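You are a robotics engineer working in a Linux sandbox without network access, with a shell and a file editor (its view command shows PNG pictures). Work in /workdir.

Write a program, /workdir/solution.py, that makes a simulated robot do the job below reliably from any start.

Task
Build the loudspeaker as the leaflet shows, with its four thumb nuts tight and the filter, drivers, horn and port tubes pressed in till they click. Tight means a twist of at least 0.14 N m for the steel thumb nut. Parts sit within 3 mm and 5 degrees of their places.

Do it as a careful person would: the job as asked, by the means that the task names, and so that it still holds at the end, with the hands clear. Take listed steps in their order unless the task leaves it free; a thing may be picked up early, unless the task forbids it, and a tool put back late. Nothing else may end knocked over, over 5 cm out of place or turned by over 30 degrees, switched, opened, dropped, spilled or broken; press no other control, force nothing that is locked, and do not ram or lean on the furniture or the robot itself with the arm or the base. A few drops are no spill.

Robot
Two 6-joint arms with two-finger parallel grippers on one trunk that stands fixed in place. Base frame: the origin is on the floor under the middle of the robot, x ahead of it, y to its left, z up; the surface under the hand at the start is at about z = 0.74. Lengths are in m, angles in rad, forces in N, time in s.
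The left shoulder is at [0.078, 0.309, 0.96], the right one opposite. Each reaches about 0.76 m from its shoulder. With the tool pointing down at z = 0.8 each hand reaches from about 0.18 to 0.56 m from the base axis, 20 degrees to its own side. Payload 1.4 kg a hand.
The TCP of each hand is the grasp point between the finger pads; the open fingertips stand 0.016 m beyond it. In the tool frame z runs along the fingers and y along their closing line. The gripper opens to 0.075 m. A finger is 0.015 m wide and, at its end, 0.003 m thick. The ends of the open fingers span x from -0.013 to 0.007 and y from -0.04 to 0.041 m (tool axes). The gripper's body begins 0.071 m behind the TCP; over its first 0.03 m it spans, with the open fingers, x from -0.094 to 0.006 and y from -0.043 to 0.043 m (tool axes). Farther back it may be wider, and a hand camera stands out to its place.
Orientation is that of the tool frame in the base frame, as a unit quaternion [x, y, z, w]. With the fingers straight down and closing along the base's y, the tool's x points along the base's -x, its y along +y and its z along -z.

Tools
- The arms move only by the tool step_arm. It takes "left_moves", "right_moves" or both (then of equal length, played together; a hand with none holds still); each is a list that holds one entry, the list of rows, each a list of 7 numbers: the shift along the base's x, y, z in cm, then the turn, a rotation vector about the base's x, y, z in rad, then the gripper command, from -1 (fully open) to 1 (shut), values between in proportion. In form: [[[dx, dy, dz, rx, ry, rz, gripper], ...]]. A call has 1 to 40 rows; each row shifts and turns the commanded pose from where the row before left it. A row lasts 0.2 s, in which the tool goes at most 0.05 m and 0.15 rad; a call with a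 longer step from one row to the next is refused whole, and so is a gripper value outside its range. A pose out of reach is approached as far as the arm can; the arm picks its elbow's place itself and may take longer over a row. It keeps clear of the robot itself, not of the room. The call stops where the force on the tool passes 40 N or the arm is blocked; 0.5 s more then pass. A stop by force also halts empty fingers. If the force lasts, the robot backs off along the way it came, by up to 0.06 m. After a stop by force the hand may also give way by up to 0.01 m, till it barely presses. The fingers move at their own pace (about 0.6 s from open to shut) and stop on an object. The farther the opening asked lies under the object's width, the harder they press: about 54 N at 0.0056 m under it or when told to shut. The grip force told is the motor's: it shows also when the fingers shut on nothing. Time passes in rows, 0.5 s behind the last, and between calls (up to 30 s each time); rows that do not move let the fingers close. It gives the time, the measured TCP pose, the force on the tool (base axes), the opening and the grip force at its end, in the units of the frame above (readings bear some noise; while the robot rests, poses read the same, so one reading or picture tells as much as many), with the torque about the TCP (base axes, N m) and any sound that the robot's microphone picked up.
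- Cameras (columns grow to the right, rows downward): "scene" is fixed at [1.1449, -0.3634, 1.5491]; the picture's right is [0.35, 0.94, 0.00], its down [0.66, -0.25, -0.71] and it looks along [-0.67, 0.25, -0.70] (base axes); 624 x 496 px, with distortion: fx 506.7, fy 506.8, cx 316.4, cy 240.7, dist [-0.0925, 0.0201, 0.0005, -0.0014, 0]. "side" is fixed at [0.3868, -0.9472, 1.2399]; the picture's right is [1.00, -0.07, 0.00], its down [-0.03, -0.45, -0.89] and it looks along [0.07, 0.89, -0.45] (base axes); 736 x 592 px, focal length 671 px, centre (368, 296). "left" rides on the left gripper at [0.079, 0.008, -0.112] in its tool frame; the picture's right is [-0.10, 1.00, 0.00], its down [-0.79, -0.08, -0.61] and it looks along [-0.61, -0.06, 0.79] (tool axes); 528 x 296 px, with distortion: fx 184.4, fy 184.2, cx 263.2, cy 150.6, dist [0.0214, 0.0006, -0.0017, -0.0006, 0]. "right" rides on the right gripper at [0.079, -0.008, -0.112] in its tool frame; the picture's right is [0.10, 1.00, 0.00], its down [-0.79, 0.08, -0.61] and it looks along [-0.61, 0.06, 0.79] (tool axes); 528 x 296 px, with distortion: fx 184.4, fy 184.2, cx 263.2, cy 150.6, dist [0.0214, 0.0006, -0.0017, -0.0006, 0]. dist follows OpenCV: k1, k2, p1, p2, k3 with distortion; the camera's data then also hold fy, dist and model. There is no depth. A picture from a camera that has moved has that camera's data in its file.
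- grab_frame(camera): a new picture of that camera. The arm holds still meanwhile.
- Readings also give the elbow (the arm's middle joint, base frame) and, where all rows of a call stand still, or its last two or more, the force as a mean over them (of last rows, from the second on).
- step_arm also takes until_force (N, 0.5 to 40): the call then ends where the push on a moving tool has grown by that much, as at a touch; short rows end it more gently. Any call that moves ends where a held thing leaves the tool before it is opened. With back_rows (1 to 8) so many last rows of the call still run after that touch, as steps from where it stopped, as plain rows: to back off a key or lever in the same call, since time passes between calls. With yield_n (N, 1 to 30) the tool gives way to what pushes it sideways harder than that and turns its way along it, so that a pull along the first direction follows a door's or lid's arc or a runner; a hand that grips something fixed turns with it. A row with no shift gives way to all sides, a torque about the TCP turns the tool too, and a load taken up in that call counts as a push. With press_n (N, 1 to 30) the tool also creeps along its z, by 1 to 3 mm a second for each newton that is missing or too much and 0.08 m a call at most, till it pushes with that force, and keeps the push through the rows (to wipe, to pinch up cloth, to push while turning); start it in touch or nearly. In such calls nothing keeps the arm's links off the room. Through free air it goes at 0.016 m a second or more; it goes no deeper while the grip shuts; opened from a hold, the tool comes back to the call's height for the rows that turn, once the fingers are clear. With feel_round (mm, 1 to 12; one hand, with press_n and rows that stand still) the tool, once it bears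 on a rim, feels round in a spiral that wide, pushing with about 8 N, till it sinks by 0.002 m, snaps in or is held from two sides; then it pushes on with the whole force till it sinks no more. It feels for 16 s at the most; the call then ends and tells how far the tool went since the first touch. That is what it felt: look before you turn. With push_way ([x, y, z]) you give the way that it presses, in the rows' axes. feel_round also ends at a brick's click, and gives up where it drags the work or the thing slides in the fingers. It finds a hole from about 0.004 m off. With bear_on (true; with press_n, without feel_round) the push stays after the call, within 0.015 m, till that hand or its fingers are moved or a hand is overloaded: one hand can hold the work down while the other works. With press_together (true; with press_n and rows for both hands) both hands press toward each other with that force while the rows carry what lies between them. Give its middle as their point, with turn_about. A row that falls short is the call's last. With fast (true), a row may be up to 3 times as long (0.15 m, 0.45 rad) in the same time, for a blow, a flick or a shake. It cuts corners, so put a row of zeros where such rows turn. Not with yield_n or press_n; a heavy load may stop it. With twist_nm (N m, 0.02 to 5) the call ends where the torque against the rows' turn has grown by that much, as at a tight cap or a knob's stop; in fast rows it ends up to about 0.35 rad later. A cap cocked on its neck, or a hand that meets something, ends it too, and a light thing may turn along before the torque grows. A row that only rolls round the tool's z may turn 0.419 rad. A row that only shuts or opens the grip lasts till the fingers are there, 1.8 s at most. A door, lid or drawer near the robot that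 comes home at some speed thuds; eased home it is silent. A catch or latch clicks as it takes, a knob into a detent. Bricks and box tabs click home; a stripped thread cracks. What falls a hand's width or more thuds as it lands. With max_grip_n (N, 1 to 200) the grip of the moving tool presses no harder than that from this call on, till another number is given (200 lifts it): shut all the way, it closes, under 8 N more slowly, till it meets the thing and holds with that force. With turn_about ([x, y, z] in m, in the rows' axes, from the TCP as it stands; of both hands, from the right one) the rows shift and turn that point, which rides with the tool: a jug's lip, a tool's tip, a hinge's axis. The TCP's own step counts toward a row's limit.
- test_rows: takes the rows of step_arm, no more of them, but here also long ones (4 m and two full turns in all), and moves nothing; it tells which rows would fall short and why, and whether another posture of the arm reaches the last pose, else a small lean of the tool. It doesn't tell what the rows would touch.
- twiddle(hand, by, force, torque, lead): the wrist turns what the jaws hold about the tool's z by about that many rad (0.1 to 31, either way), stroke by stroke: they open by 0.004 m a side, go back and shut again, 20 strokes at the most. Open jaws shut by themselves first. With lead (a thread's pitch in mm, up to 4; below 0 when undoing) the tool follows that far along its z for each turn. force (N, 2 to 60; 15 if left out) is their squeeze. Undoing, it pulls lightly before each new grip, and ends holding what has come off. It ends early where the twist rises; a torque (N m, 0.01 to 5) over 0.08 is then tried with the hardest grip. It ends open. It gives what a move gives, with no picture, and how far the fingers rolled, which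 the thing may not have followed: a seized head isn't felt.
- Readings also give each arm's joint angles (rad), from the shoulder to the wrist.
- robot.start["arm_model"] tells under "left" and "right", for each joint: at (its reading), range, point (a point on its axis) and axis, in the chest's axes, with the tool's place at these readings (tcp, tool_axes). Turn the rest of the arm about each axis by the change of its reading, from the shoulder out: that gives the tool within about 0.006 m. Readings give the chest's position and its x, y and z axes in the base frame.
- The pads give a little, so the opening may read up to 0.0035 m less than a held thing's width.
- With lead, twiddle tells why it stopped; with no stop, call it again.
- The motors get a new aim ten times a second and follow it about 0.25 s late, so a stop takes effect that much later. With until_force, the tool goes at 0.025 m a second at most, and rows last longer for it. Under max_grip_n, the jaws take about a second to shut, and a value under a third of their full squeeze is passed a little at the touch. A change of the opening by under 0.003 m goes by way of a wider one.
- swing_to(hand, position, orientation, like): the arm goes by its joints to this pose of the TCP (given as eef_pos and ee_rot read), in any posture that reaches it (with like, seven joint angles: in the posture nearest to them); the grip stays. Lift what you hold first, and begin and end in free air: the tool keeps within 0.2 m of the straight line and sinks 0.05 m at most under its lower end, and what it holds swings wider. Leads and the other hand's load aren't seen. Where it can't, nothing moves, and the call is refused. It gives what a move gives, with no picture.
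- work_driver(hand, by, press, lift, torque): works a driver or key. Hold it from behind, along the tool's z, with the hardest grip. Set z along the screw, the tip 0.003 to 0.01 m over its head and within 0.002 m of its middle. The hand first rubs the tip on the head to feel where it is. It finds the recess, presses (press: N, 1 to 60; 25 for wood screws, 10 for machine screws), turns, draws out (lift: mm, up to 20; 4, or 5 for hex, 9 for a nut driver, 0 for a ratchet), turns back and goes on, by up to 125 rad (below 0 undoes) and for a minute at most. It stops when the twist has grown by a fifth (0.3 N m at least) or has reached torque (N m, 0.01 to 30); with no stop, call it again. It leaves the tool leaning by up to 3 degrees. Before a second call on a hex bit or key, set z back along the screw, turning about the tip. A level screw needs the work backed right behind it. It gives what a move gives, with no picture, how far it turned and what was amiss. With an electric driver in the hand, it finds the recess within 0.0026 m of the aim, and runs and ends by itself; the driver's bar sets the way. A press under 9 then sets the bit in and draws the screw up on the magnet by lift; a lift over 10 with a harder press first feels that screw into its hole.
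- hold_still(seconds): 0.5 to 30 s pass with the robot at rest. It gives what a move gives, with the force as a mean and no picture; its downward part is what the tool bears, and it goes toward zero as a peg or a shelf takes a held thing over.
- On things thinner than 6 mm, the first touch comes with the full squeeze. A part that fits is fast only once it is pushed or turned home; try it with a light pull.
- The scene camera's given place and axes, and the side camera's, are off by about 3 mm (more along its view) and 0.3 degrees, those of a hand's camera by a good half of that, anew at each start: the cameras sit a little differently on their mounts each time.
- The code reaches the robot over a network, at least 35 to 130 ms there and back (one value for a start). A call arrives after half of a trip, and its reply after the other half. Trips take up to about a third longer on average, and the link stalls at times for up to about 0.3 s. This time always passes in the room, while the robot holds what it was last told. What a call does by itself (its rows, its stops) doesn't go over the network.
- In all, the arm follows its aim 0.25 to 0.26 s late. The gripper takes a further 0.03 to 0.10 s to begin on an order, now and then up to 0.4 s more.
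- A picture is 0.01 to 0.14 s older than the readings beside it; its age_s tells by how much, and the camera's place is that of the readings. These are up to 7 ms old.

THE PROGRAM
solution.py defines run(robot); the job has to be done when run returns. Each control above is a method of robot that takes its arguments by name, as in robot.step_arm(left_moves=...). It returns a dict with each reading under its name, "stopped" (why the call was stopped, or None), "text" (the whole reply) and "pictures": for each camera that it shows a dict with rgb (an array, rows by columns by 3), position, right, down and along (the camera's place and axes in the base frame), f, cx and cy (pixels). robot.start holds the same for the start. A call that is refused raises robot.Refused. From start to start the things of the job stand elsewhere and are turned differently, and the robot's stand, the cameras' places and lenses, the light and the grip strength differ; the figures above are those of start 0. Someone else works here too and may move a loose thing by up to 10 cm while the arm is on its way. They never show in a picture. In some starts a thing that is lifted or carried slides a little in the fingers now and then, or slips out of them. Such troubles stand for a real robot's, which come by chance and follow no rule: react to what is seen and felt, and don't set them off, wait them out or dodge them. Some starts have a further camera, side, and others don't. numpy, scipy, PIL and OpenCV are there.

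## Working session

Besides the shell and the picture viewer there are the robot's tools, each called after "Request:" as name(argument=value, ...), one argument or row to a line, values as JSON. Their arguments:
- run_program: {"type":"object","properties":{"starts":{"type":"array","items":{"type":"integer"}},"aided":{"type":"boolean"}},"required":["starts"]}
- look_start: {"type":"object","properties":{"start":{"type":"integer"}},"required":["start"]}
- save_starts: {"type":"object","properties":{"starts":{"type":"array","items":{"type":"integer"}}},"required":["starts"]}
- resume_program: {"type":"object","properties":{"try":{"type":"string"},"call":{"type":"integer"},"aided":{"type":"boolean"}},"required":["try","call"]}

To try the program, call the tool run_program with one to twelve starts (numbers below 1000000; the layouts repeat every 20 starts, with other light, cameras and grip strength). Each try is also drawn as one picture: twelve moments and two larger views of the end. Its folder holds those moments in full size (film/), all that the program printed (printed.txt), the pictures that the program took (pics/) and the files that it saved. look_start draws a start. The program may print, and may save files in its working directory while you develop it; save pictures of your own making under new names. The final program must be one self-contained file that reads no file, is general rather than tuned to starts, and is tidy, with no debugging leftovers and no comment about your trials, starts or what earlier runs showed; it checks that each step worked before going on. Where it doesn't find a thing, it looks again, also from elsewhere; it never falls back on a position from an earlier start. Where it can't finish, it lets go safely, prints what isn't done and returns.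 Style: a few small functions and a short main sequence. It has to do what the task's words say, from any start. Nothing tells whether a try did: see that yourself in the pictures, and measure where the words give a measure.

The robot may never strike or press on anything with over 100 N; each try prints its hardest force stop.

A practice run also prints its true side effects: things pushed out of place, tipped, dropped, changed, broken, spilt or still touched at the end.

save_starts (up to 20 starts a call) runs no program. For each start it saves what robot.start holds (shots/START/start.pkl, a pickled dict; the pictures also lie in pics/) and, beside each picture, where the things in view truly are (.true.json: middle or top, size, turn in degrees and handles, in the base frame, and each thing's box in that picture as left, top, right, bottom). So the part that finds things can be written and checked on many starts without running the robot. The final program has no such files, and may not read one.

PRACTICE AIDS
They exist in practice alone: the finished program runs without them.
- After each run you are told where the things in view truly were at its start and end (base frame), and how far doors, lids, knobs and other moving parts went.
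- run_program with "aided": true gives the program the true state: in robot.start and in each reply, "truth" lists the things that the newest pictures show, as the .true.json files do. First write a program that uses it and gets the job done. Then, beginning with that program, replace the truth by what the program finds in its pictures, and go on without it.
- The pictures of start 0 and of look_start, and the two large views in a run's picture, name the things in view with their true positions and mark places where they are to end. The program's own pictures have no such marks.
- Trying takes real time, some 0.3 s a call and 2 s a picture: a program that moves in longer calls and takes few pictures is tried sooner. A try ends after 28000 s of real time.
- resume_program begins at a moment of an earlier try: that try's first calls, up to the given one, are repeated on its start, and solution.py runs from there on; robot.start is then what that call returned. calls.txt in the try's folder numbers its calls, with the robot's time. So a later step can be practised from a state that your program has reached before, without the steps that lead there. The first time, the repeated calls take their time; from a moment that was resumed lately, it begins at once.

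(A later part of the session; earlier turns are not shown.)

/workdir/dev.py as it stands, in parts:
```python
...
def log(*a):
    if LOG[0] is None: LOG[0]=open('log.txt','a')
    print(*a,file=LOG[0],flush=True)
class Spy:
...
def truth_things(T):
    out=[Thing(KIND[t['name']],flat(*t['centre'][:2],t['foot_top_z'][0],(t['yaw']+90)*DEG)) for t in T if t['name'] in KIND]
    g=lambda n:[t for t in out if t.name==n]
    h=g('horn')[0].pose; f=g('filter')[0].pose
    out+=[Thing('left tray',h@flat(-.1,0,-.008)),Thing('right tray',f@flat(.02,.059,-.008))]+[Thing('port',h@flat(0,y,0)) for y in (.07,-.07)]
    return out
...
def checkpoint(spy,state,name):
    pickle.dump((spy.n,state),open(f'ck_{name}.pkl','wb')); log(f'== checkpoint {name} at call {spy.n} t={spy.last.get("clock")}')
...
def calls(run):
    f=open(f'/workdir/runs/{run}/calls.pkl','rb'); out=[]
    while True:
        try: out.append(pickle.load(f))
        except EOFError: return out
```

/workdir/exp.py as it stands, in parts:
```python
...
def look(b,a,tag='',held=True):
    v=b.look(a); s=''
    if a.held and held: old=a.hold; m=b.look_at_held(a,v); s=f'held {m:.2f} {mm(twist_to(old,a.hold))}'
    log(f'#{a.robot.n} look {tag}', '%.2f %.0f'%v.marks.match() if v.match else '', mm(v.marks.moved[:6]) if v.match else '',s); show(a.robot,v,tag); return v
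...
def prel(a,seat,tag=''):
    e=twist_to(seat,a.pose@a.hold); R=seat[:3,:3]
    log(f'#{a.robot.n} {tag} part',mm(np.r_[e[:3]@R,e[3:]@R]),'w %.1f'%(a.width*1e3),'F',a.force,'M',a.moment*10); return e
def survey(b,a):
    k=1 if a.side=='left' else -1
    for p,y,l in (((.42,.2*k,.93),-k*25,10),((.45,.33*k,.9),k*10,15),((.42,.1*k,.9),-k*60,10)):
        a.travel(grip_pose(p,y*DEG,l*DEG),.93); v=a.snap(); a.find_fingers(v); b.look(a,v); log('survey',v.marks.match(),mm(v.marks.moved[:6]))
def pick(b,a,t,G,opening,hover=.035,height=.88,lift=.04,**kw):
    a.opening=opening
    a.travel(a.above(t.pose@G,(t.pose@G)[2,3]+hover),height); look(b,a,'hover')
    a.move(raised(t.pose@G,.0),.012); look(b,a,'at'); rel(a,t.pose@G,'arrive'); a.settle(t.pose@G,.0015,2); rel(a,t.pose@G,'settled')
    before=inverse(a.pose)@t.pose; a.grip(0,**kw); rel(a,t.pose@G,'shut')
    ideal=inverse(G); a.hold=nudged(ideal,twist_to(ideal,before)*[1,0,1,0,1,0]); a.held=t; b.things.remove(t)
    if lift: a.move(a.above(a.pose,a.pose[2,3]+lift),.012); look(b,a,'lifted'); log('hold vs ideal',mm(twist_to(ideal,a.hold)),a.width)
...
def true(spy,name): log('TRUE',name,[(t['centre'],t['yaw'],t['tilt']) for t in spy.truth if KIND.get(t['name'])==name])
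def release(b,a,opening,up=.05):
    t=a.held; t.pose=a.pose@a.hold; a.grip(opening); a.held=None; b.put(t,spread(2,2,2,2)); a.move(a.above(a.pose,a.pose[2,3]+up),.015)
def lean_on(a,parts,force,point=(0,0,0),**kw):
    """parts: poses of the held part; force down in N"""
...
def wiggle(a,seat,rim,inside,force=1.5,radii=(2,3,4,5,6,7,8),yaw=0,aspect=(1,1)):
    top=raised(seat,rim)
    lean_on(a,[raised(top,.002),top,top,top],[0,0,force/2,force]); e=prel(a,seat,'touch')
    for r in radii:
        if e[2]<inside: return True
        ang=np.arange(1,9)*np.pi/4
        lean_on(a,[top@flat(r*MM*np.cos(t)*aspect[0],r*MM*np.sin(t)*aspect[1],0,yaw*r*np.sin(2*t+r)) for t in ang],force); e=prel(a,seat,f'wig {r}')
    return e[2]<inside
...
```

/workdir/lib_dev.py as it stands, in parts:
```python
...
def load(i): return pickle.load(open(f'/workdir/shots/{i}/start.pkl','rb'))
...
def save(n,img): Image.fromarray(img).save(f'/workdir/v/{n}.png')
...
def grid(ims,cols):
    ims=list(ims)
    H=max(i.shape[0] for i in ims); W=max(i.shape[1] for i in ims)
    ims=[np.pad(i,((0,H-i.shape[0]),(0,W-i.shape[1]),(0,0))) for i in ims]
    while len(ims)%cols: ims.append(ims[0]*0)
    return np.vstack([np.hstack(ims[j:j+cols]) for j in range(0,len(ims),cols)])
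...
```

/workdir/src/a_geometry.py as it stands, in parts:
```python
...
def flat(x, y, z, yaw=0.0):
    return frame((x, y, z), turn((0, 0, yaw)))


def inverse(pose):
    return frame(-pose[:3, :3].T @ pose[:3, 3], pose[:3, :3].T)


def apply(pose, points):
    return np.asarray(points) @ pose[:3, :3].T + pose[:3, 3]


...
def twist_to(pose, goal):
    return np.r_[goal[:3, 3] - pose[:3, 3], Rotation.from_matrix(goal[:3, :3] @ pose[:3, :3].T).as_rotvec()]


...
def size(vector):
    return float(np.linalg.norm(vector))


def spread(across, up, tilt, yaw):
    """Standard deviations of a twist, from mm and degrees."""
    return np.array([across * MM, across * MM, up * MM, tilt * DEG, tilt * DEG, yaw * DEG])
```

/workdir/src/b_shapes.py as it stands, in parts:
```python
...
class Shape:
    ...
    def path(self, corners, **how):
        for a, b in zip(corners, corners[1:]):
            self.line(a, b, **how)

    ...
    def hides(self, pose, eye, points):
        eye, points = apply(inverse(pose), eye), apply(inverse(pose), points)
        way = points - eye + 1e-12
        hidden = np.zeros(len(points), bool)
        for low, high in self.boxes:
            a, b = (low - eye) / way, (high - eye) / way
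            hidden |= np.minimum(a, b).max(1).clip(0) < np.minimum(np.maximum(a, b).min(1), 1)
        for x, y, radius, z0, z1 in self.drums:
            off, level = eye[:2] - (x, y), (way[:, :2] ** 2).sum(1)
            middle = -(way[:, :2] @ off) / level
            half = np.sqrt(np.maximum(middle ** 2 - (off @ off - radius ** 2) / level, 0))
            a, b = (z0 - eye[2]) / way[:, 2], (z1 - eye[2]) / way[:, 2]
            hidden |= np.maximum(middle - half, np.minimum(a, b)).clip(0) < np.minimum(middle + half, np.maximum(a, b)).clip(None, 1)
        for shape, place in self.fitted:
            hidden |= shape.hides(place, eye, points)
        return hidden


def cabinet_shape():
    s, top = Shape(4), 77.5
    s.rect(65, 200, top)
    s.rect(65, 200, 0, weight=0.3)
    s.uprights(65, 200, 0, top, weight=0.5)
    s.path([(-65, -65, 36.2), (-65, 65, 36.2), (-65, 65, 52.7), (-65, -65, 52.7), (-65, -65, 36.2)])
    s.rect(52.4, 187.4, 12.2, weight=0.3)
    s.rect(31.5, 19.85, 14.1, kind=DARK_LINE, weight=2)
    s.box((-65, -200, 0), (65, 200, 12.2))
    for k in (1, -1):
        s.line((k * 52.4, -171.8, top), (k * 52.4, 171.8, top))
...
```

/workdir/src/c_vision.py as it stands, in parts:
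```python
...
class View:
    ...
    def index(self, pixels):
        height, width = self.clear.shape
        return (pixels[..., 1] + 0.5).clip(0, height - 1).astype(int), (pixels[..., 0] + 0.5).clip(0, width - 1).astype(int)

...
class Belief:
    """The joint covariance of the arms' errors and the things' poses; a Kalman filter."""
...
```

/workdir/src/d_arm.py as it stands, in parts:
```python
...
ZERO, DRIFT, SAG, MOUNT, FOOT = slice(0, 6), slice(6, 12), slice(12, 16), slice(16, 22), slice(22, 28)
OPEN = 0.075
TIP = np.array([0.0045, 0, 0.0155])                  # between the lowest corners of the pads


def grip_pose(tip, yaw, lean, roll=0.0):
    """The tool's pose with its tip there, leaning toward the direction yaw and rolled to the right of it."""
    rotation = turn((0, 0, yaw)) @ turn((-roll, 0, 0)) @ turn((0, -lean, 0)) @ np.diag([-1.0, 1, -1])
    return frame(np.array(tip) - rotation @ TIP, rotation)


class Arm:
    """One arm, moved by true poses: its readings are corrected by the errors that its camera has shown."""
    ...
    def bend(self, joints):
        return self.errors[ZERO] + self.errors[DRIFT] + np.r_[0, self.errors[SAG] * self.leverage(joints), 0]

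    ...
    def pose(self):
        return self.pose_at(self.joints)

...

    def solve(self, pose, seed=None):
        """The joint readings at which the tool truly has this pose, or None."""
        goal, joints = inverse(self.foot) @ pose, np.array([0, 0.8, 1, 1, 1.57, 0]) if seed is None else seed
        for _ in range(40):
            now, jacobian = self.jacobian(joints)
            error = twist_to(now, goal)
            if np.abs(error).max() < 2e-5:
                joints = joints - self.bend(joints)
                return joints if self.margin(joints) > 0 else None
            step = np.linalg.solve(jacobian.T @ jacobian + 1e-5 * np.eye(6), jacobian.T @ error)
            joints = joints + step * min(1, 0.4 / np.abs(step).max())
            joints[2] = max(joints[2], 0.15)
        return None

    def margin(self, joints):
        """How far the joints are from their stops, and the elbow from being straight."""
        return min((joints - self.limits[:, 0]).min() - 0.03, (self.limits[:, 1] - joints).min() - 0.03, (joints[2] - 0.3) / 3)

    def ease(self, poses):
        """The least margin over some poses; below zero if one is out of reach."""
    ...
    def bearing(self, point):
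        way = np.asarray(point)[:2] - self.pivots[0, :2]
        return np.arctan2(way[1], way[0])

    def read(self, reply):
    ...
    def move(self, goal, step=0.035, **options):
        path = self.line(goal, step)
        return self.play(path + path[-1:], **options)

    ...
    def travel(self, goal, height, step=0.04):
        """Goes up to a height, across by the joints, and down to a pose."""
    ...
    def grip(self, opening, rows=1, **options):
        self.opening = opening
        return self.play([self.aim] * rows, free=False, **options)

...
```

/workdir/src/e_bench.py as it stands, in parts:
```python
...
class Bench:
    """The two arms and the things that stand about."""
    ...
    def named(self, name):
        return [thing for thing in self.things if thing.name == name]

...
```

View /workdir/v/a.png

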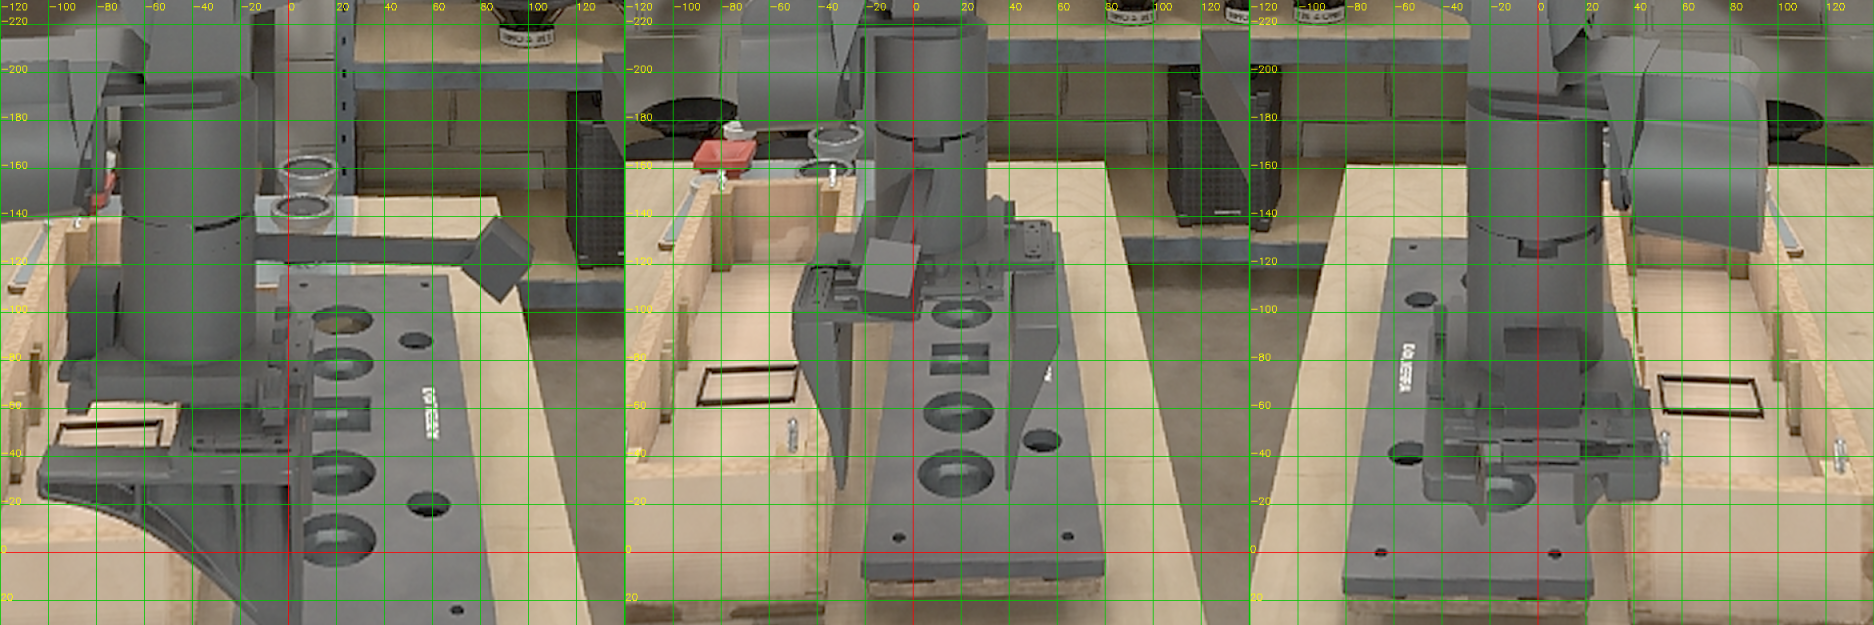

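```bash
cd /workdir && cat >> exp.py <<'EOF'
def rebegin(robot,run,n,arms=('right',),skip=()):
    """fresh bench at a resumed moment"""
    spy=Spy(robot,n); now=robot.start; C=calls(run); spy.start=C[0][2]; b=Bench(spy); T={}
    for t in truth_things(spy.start['truth']):
        if t.name not in skip: b.put(t,spread(2 if 'tray' in t.name else .8,.2,.05,.5))
    for a in (b.left,b.right): a.read(now); a.aim=a.joints
    return spy,b
EOF
cat > solution.py <<'EOF'
import sys,os; sys.path.insert(0,'/workdir')
from exp import *
def run(robot):
  spy,b=rebegin(robot,'007_start5',31)
  try:
    a=b.right; cab=b.named('cabinet')[0]; baf=b.named('baffle')[0]; baf.pose=cab.pose@flat(0,0,.078); survey(b,a)
    t=b.named('nut')[0]; G=grip_pose((-.0035,0,.0035),0,0)
    pick(b,a,t,G,.04)
    bear=a.bearing(apply(cab.pose,(-.046,-.181,0)))
    at=lambda h,y: cab.pose@flat(-.046,-.181,.087+h,y*DEG)
    log([(y,round(a.ease([at(0,y)@G,at(.02,y)@G]),2)) for y in range(-120,130,20)])
    a.travel(at(.02,90)@inverse(a.hold),.87); look(b,a); a.move(at(.012,90)@inverse(a.hold)); look(b,a); prel(a,at(0,90),'over')
    checkpoint(spy,b,'over')
    wiggle(a,at(0,90),.008,.005,1.5,radii=(2,3,4)); look(b,a); true(spy,'nut'); h=prel(a,at(0,90))[2]
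    for i in range(12):
        ys=np.linspace(90,-80,22)
        for seg in (ys[:11],ys[10:]):
            lean_on(a,[at(h,y) for y in seg]+[at(h,seg[-1])],2); e=prel(a,at(0,seg[-1]),f'stroke {i}')
        h=max(e[2],0)
        if i<2:
            lean_on(a,[at(h,-80)]*3,-2); prel(a,at(0,-80),'pull'); lean_on(a,[at(h,-80)]*3,0.5)
            look(b,a); true(spy,'nut')
        if abs(a.moment[2])>.3: break
        a.opening=.032; lean_on(a,[at(h,-80)]*3,0)
        lean_on(a,[at(h,y) for y in ys[::-1]]+[at(h,90)],0); a.grip(0)
    release(b,a,.035); look(b,a); true(spy,'nut')
  except Exception: log(traceback.format_exc())
EOF
```

```text
(no output)
```

Request:
resume_program(
  try="007_start5",
  call=31,
  aided=true,
)

```text
start 5: the program ran to its end; ended at 237 s after 88 calls; force stops 0; side effects: none; picture: runs/010_start5/film.png
truly, at the start (base frame, m): plywood speaker cabinet middle [0.543, -0.07, 0.787], turned -93.0 degrees; plywood brace middle [0.623, -0.405, 0.78], turned -90.0 degrees; felt pad middle [0.563, -0.368, 0.758], turned -90.0 degrees; plywood brace middle [0.67, -0.405, 0.78], turned -90.0 degrees; felt pad middle [0.487, -0.368, 0.758], turned -90.0 degrees; speaker baffle middle [0.379, -0.093, 0.768], turned -90.0 degrees; filter module middle [0.525, -0.469, 0.761], turned -90.0 degrees; steel thumb nut middle [0.419, -0.333, 0.754], turned -90.0 degrees; steel thumb nut middle [0.419, -0.381, 0.754], turned -90.0 degrees; steel thumb nut middle [0.419, -0.429, 0.754], turned -90.0 degrees; steel thumb nut middle [0.419, -0.477, 0.754], turned -90.0 degrees; cone driver middle [0.439, 0.2, 0.77], turned -90.0 degrees; cone driver middle [0.439, 0.29, 0.77], turned -90.0 degrees; cone driver middle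 [0.534, 0.201, 0.77], turned -90.0 degrees; cone driver middle [0.534, 0.291, 0.77], turned -90.0 degrees; treble horn middle [0.634, 0.246, 0.77], turned -90.0 degrees
truly, at the end (base frame, m): plywood speaker cabinet middle [0.543, -0.07, 0.787], turned -93.0 degrees; plywood brace middle [0.623, -0.405, 0.78], turned -90.0 degrees; felt pad middle [0.563, -0.368, 0.758], turned -90.0 degrees; plywood brace middle [0.67, -0.405, 0.78], turned -90.0 degrees; felt pad middle [0.487, -0.368, 0.758], turned -90.0 degrees; speaker baffle middle [0.542, -0.07, 0.822], turned -93.0 degrees; filter module middle [0.525, -0.469, 0.761], turned -90.0 degrees; steel thumb nut middle [0.486, -0.248, 0.837], turned -178.0 degrees; steel thumb nut middle [0.419, -0.381, 0.754], turned -90.0 degrees; steel thumb nut middle [0.419, -0.429, 0.754], turned -90.0 degrees; steel thumb nut middle [0.419, -0.477, 0.754], turned -90.0 degrees; cone driver middle [0.439, 0.2, 0.77], turned -90.0 degrees; cone driver middle [0.439, 0.29, 0.77], turned -90.0 degrees; cone driver middle [0.534, 0.201, 0.77], turned -90.0 degrees; cone driver middle [0.534, 0.291, 0.77], turned -90.0 degrees; treble horn middle [0.634, 0.246, 0.77], turned -90.0 degrees
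```

```bash
cd /workdir; grep -v -e survey -e arrive -e settled runs/010_start5/log.txt | cut -c1-220; ls runs/010_start5/ov
```

```text
#39 look hover 0.81 638 [ 1.3  0.3  0.3  0.1 -0.1 -0.1] 
#41 look at 0.81 439 [ 0.3 -0.2 -0.   0.   0.1 -0.1] 
#42 shut err [-2.2  0.6 -2.4  0.1  0.2  0.2] w 21.0 F [ 0.7 -0.3  0.5] M [ 0.2 -0.2 -0.1]
#44 look lifted 0.82 590 [ 0.2 -0.2 -0.2  0.1 -0.1 -0.1] held 0.63 [-1.9 -0.3 -0.8 -0.   0.1 -0. ]
hold vs ideal [-2.8 -0.3 -1.6 -0.  -0.2 -0. ] 0.021
[(-120, -1), (-100, np.float64(0.22)), (-80, np.float64(0.37)), (-60, np.float64(0.34)), (-40, np.float64(0.3)), (-20, np.float64(0.28)), (0, np.float64(0.26)), (20, np.float64(0.26)), (40, np.float64(0.28)), (60, np.flo
#46 look  0.83 320 [ 0.1 -1.8 -0.2  0.2 -0.  -0.1] held 0.73 [-0.4  0.   0.9  0.   1.1 -0. ]
#48 look  0.84 306 [ 0.2  0.6 -0.3  0.1  0.   0.2] held 0.69 [-0.3  0.   0.4  0.1 -0.  -0. ]
#48 over part [ 2.4 -0.7 10.3 -0.1 -0.3  0.4] w 21.0 F [-4.7 -0.2 -0.9] M [-0.2 -0.2 -0.2]
== checkpoint over at call 48 t=62.1
#49 touch part [ 0.8  1.2  3.2  0.3 -0.4 -0.2] w 20.9 F [-8.2 -2.2 -1.3] M [-0.8 -2.1  0.3]
#50 look  0.83 299 [ 0.6  0.4  0.3  0.1 -0.2  0. ] held 0.74 [-0.6  0.3  0.5  0.1 -0.  -0. ]
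TRUE nut [([0.486, -0.248, 0.839], -3.0, 0), ([0.419, -0.381, 0.754], -90.0, 0), ([0.419, -0.429, 0.754], -90.0, 0), ([0.419, -0.477, 0.754], -90.0, 0)]
#50  part [ 2.   0.8  3.   0.1 -0.6 -0.2] w 20.9 F [-8.2 -2.2 -1.3] M [-0.8 -2.1  0.3]
#51 stroke 0 part [ 1.4 -0.3  1.8 -0.1  0.  -0. ] w 20.8 F [-4.6 -1.   0. ] M [ 1.7 -1.7  0.4]
#52 stroke 0 part [ 1.6 -0.4  1.9 -0.7 -0.1  0.3] w 20.8 F [ 3.8 -0.4  0.7] M [ 1.5 -6.   0.7]
#53 pull part [ 2.3 -0.2  2.6 -0.7 -0.1  0.1] w 20.8 F [ 6.8  0.4 -3.7] M [ 0.3 -0.5  0. ]
#55 look  0.83 345 [ 1.6 -1.3  0.4  0.1  0.2 -0.3] held 0.77 [ 0.1  0.2  0.4  0.1 -0.5 -0. ]
TRUE nut [([0.486, -0.248, 0.839], -173.0, 0), ([0.419, -0.381, 0.754], -90.0, 0), ([0.419, -0.429, 0.754], -90.0, 0), ([0.419, -0.477, 0.754], -90.0, 0)]
#59 stroke 1 part [ 0.5 -0.4  4.1 -0.   0.   0.2] w 20.7 F [-4.  -0.7  1. ] M [ 1.3 -0.3  0.7]
#60 stroke 1 part [ 1.2 -0.   4.2 -0.5 -0.   0.3] w 20.7 F [ 2.5 -0.6  2. ] M [ 1.5 -1.1  0.2]
#61 pull part [ 1.2 -0.   5.4 -0.4  0.   0. ] w 20.7 F [-0.2 -0.4 -3.1] M [ 1.1 -3.7  0.1]
#63 look  0.84 347 [ 0.7  0.1  0.2  0.1  0.  -0. ] held 0.77 [ 0.5 -0.   0.5 -0.1 -0.   0. ]
TRUE nut [([0.486, -0.248, 0.839], 18.0, 0), ([0.419, -0.381, 0.754], -90.0, 0), ([0.419, -0.429, 0.754], -90.0, 0), ([0.419, -0.477, 0.754], -90.0, 0)]
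#67 stroke 2 part [ 0.6  0.   6.5 -0.  -0.   0.1] w 20.3 F [-3.3  0.  -0.4] M [ 1.8 -1.6  0.3]
#68 stroke 2 part [ 2.1  0.1  6.6 -0.5 -0.2 -0. ] w 20.3 F [2.5 0.3 1.8] M [ 0.5 -0.3  0.3]
#72 stroke 3 part [ 0.6 -0.5  8.2 -0.1 -0.   0.2] w 20.5 F [-5.6 -1.4  0. ] M [ 1.7 -1.1  0.4]
#73 stroke 3 part [ 1.6 -0.   8.  -0.7 -0.4  0.6] w 20.5 F [2.8 0.1 0.1] M [ 1.4 -4.8  0.3]
#77 stroke 4 part [ 1.5 -0.9 10.4 -0.4 -0.7 -0.1] w 20.3 F [6.1 1.9 2.1] M [-0.3  0.5 -0.3]
#78 stroke 4 part [ 2.4  0.4 10.4 -0.5 -0.7  0. ] w 20.3 F [ 4.5 -0.1  1.7] M [ 0.7 -0.2  0.5]
#82 stroke 5 part [ 0.3 -4.4 11.5 -1.3 -0.4 -0.3] w 0.0 F [-3.5 -0.5  0.7] M [-0.3 -0.5  0.5]
#83 stroke 5 part [ 3.8 -5.8 11.5 -1.9 -1.  -0.1] w 0.0 F [ 1.9 -0.3  0.6] M [-0.1  0.4  0.1]
#87 stroke 6 part [ 0.5 -3.3 11.4 -1.1 -0.6 -0.1] w 0.0 F [-1.2 -1.   1.4] M [ 0.  -0.2  0.5]
#88 stroke 6 part [ 3.2 -5.7 11.6 -1.6 -1.   0.1] w 0.0 F [1.9 0.7 1.7] M [-0.8  0.6  0.3]
#92 stroke 7 part [-0.3 -3.7 11.3 -1.3 -0.3 -0. ] w 0.0 F [3.2 0.4 2.8] M [-0.2  0.3  0.5]
#93 stroke 7 part [ 3.2 -6.4 11.3 -1.6 -1.1 -0.2] w 0.0 F [-6.5  0.6 -1.1] M [-0.6 -0.1  0.7]
#97 stroke 8 part [-1.7 -3.2 11.1 -1.1 -0.1 -0.1] w 0.0 F [-0.2  0.5  0.9] M [-0.1  0.   0.3]
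#98 stroke 8 part [ 3.5 -6.9 11.7 -1.8 -1.2 -0.2] w 0.0 F [ 3.8  0.4 -0.2] M [-0.3  0.   0.4]
#102 stroke 9 part [-2.4 -3.4 11.5 -1.  -0.2 -0.4] w 0.0 F [-0.1  0.3  0.6] M [-0.5 -0.3  0.7]
#103 stroke 9 part [ 2.9 -7.2 12.  -1.6 -1.1 -0.3] w 0.0 F [7.6 0.2 1.1] M [-0.4  0.8  0.6]
#107 stroke 10 part [-3.5 -2.4 11.1 -1.1 -0.3 -0.1] w 0.0 F [-8.5 -1.9  0.2] M [0.4 0.  0.7]
#108 stroke 10 part [ 2.5 -7.4 11.7 -1.8 -0.9 -0.3] w 0.0 F [ 3.2  0.3 -1. ] M [ 0.  -0.6  0.3]
#112 stroke 11 part [-3.3 -3.6 11.3 -1.2 -0.2 -0.4] w 0.0 F [-5.1 -0.8 -1.4] M [-0.1 -0.7  0.4]
#113 stroke 11 part [ 2.8 -7.6 11.9 -1.5 -1.2  0.1] w 0.0 F [3.2 0.4 0.7] M [-0.3  0.6  0.2]
#119 look  0.80 384 [-0.2  0.4  0.5  0.  -0.   0.1] 
TRUE nut [([0.486, -0.248, 0.837], -178.0, 0), ([0.419, -0.381, 0.754], -90.0, 0), ([0.419, -0.429, 0.754], -90.0, 0), ([0.419, -0.477, 0.754], -90.0, 0)]
0039hover.jpg
0041at.jpg
0044lifted.jpg
0046.jpg
0048.jpg
0050.jpg
0055.jpg
0063.jpg
0119.jpg
```

```bash
cd /workdir && ls runs/010_start5/film | head -20; cat > t.py <<'EOF'
from lib_dev import *
import glob
f=sorted(glob.glob('runs/010_start5/film/*'))
ims=[np.array(Image.open(x).convert('RGB')) for x in f[-2:]]
print([i.shape for i in ims]); ims+= [np.array(Image.open('runs/010_start5/ov/0055.jpg'))[:,150:900],np.array(Image.open('runs/010_start5/ov/0119.jpg'))[:,150:900]]
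save('a',grid(ims,2))
EOF
python t.py
```

```text
00_0s.png
01_20s.png
02_32s.png
03_49s.png
04_67s.png
05_86s.png
06_102s.png
07_123s.png
08_145s.png
09_178s.png
10_206s.png
11_237s.png
[(400, 640, 3), (400, 640, 3)]
```

View /workdir/v/a.png

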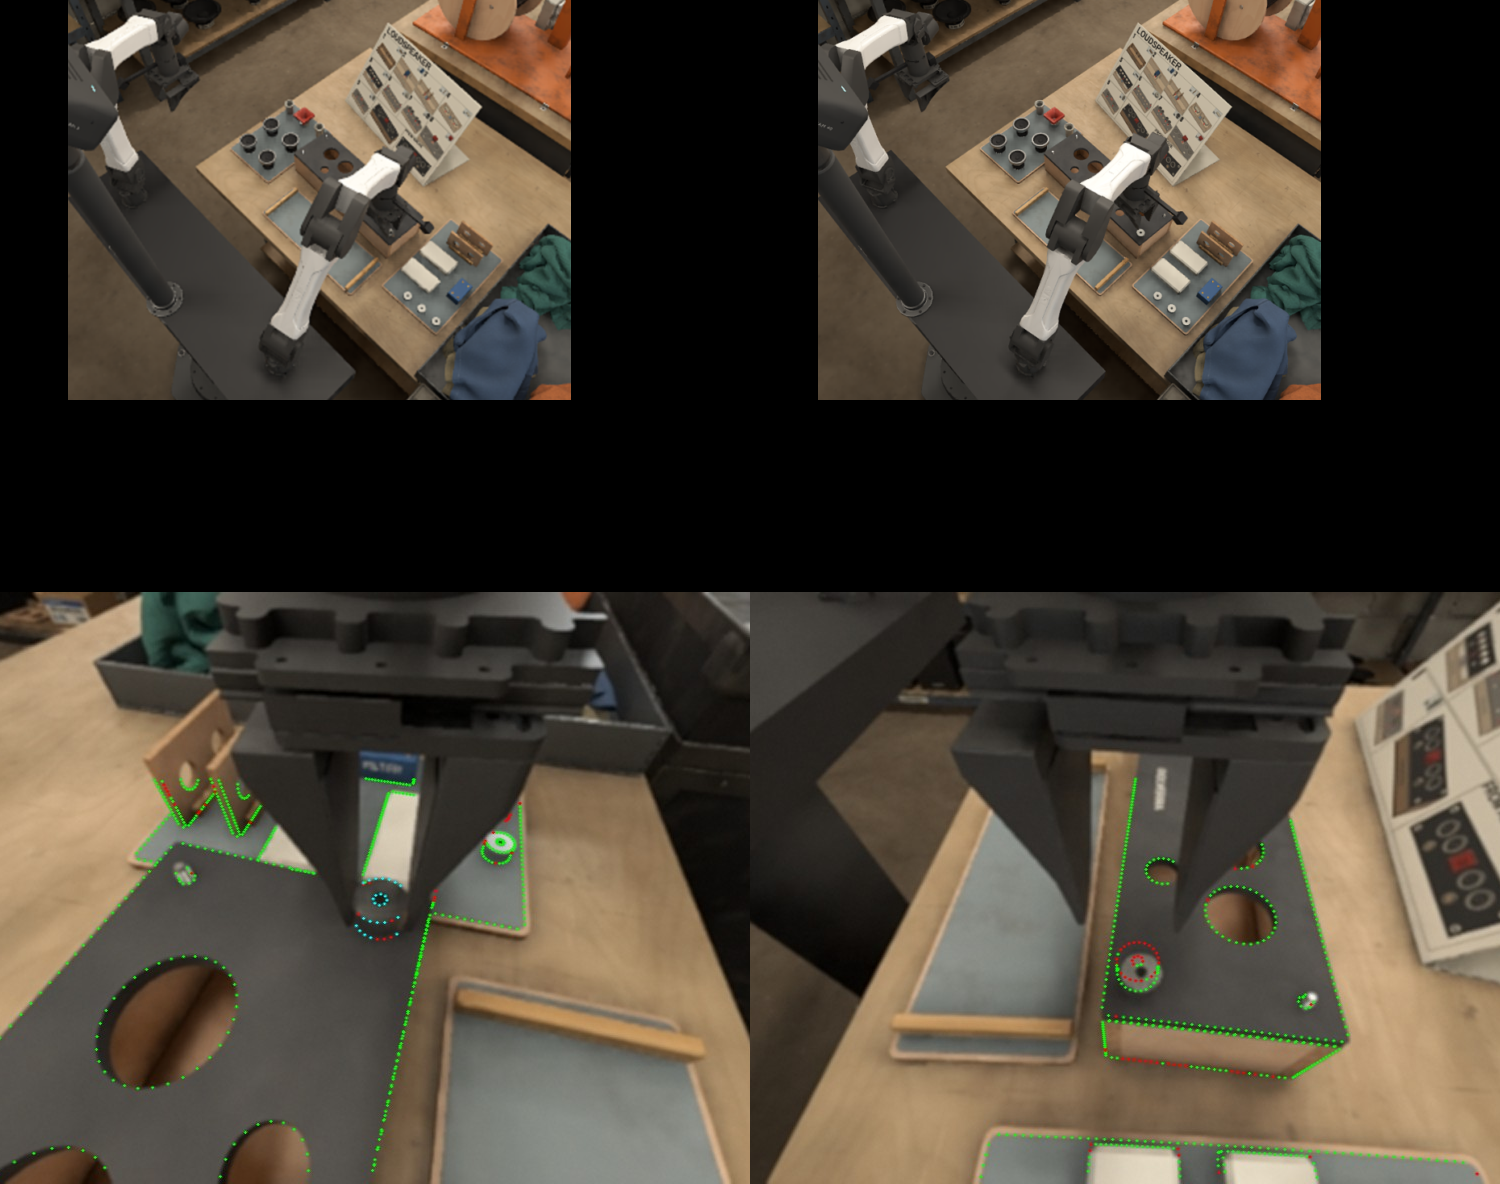

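```bash
cd /workdir
python - <<'EOF'
p='/workdir/src/b_shapes.py'; s=open(p).read()
s=s.replace('''        return hidden


def cabinet''','''        return hidden

    def distance(self, pose, points):
        """How far each point is from the solids; below zero inside."""
        points = apply(inverse(pose), points)
        outside = [np.maximum(low - points, points - high) for low, high in self.boxes]
        outside += [np.c_[np.hypot(points[:, 0] - x, points[:, 1] - y) - radius, np.maximum(z0 - points[:, 2], points[:, 2] - z1)]
                    for x, y, radius, z0, z1 in self.drums]
        return np.min([np.ones(len(points))] + [np.linalg.norm(d.clip(0), axis=1) + d.max(1).clip(None, 0) for d in outside]
                      + [shape.distance(place, points) for shape, place in self.fitted], axis=0)


def cabinet''')
s+='''


def hand_balls(opening):
    """Balls that fill the hand and the room that it needs around it: x, y, z and radius in the tool's frame, in m."""
    def chain(*balls):
        return np.vstack([np.linspace(a, b, int(size(np.subtract(a, b)) / 7) + 2) for a, b in zip(balls, balls[1:])])

    finger = chain((-93, 22, -54, 3), (-70, 16, -45, 3), (-45, 10, -30, 2), (-7.5, 3, 13, 0), (4.5, 3, 16, 0), (7, 3, 11, 0),
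                   (7, 6, -15, 1), (7, 22, -52, 2), (7, 23, -70, 3), (-93, 22, -70, 3)) + (0, opening / 2 / MM, 0, 0)
    body = chain((0, 37, -77, 8), (0, -37, -77, 8), (-88, -37, -77, 8), (-88, 37, -77, 8))
    camera = np.vstack([chain((0, 0, -125, 16), (70, 0, -125, 16)), [(87, -8, -122, 22), (87, 8, -122, 22)]])
    return np.vstack([finger, finger * (1, -1, 1, 1), body, camera]) * MM
'''
open(p,'w').write(s)

p='/workdir/src/d_arm.py'; s=open(p).read()
old=s[s.index("    def solve(self"):s.index("    def margin(self")]
new='''    def approach(self, pose, seed=None):
        """The joint readings that bring the tool nearest to this true pose, and whether they reach it."""
        goal = inverse(self.foot) @ pose
        joints = np.array([self.bearing(pose[:3, 3]), 0.8, 1, 1, 1.57, 0]) if seed is None else seed + self.bend(seed)
        for _ in range(25):
            now, jacobian = self.jacobian(joints)
            error = twist_to(now, goal)
            if np.abs(error).max() < 5e-5:
                break
            step = np.linalg.solve(jacobian.T @ jacobian + 1e-5 * np.eye(6), jacobian.T @ error)
            joints = joints + step * min(1, 0.4 / np.abs(step).max())
            joints[2] = max(joints[2], 0.15)
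        return joints - self.bend(joints), np.abs(error).max() < 5e-5

    def solve(self, pose, seed=None):
        """The joint readings at which the tool truly has this pose, or None."""
        if size(apply(pose, WRIST) - self.pivots[1]) > LONGEST:
            return None
        joints, reached = self.approach(pose, seed)
        return joints if reached and self.margin(joints) > 0 else None

'''
s=s.replace(old,new)
s=s.replace("OPEN = 0.075\n","OPEN = 0.075\nWRIST, LONGEST = np.array([-0.044, 0, -0.186]), 0.6  # the wrist in the tool's frame; it is never farther from the shoulder\n")
open(p,'w').write(s)
EOF
cat > t.py <<'EOF'
from dev import *
from lib_dev import load
r=type('R',(),{})(); r.start=load(0); a=Arm(r,'right',Belief())
np.set_printoptions(precision=4)
P,piv,ax=a.chain(a.joints); print(piv,ax,apply(inverse(P),piv), ax@P[:3,:3],a.limits,sep='\n')
t=time.time()
for i in range(100): a.solve(grip_pose((.5,-.1,.8),0,.4))
print((time.time()-t)*10,'ms')
EOF
python t.py
```

```text
[[ 0.0601 -0.3     0.9192]
 [ 0.0754 -0.3129  0.9601]
 [ 0.0905 -0.3258  1.2233]
 [ 0.2826 -0.4893  1.2195]
 [ 0.3131 -0.5153  1.1458]
 [ 0.283  -0.4901  1.1102]]
[[ 0.      0.      1.    ]
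 [ 0.648   0.7616  0.    ]
 [ 0.648   0.7616  0.    ]
 [ 0.648   0.7616  0.    ]
 [-0.7616  0.648  -0.0082]
 [ 0.0003 -0.0122 -0.9999]]
[[ 0.1796  0.1917  0.0576]
 [ 0.1643  0.1783  0.0169]
 [ 0.1491  0.1622 -0.2462]
 [-0.0436 -0.0005 -0.2403]
 [-0.0741 -0.0255 -0.1663]
 [-0.0439  0.     -0.131 ]]
[[-0.0003 -0.0122 -0.9999]
 [-0.6455  0.7637 -0.0091]
 [-0.6455  0.7637 -0.0091]
 [-0.6455  0.7637 -0.0091]
 [ 0.7637  0.6456  0.    ]
 [-0.      0.      1.    ]]
[[-2.5831  3.0194]
 [-1.5359  2.0595]
 [ 0.0349  3.0543]
 [-1.5359  1.5359]
 [ 0.0349  3.1067]
 [-2.0595  2.0595]]
1.0740232467651367 ms
```

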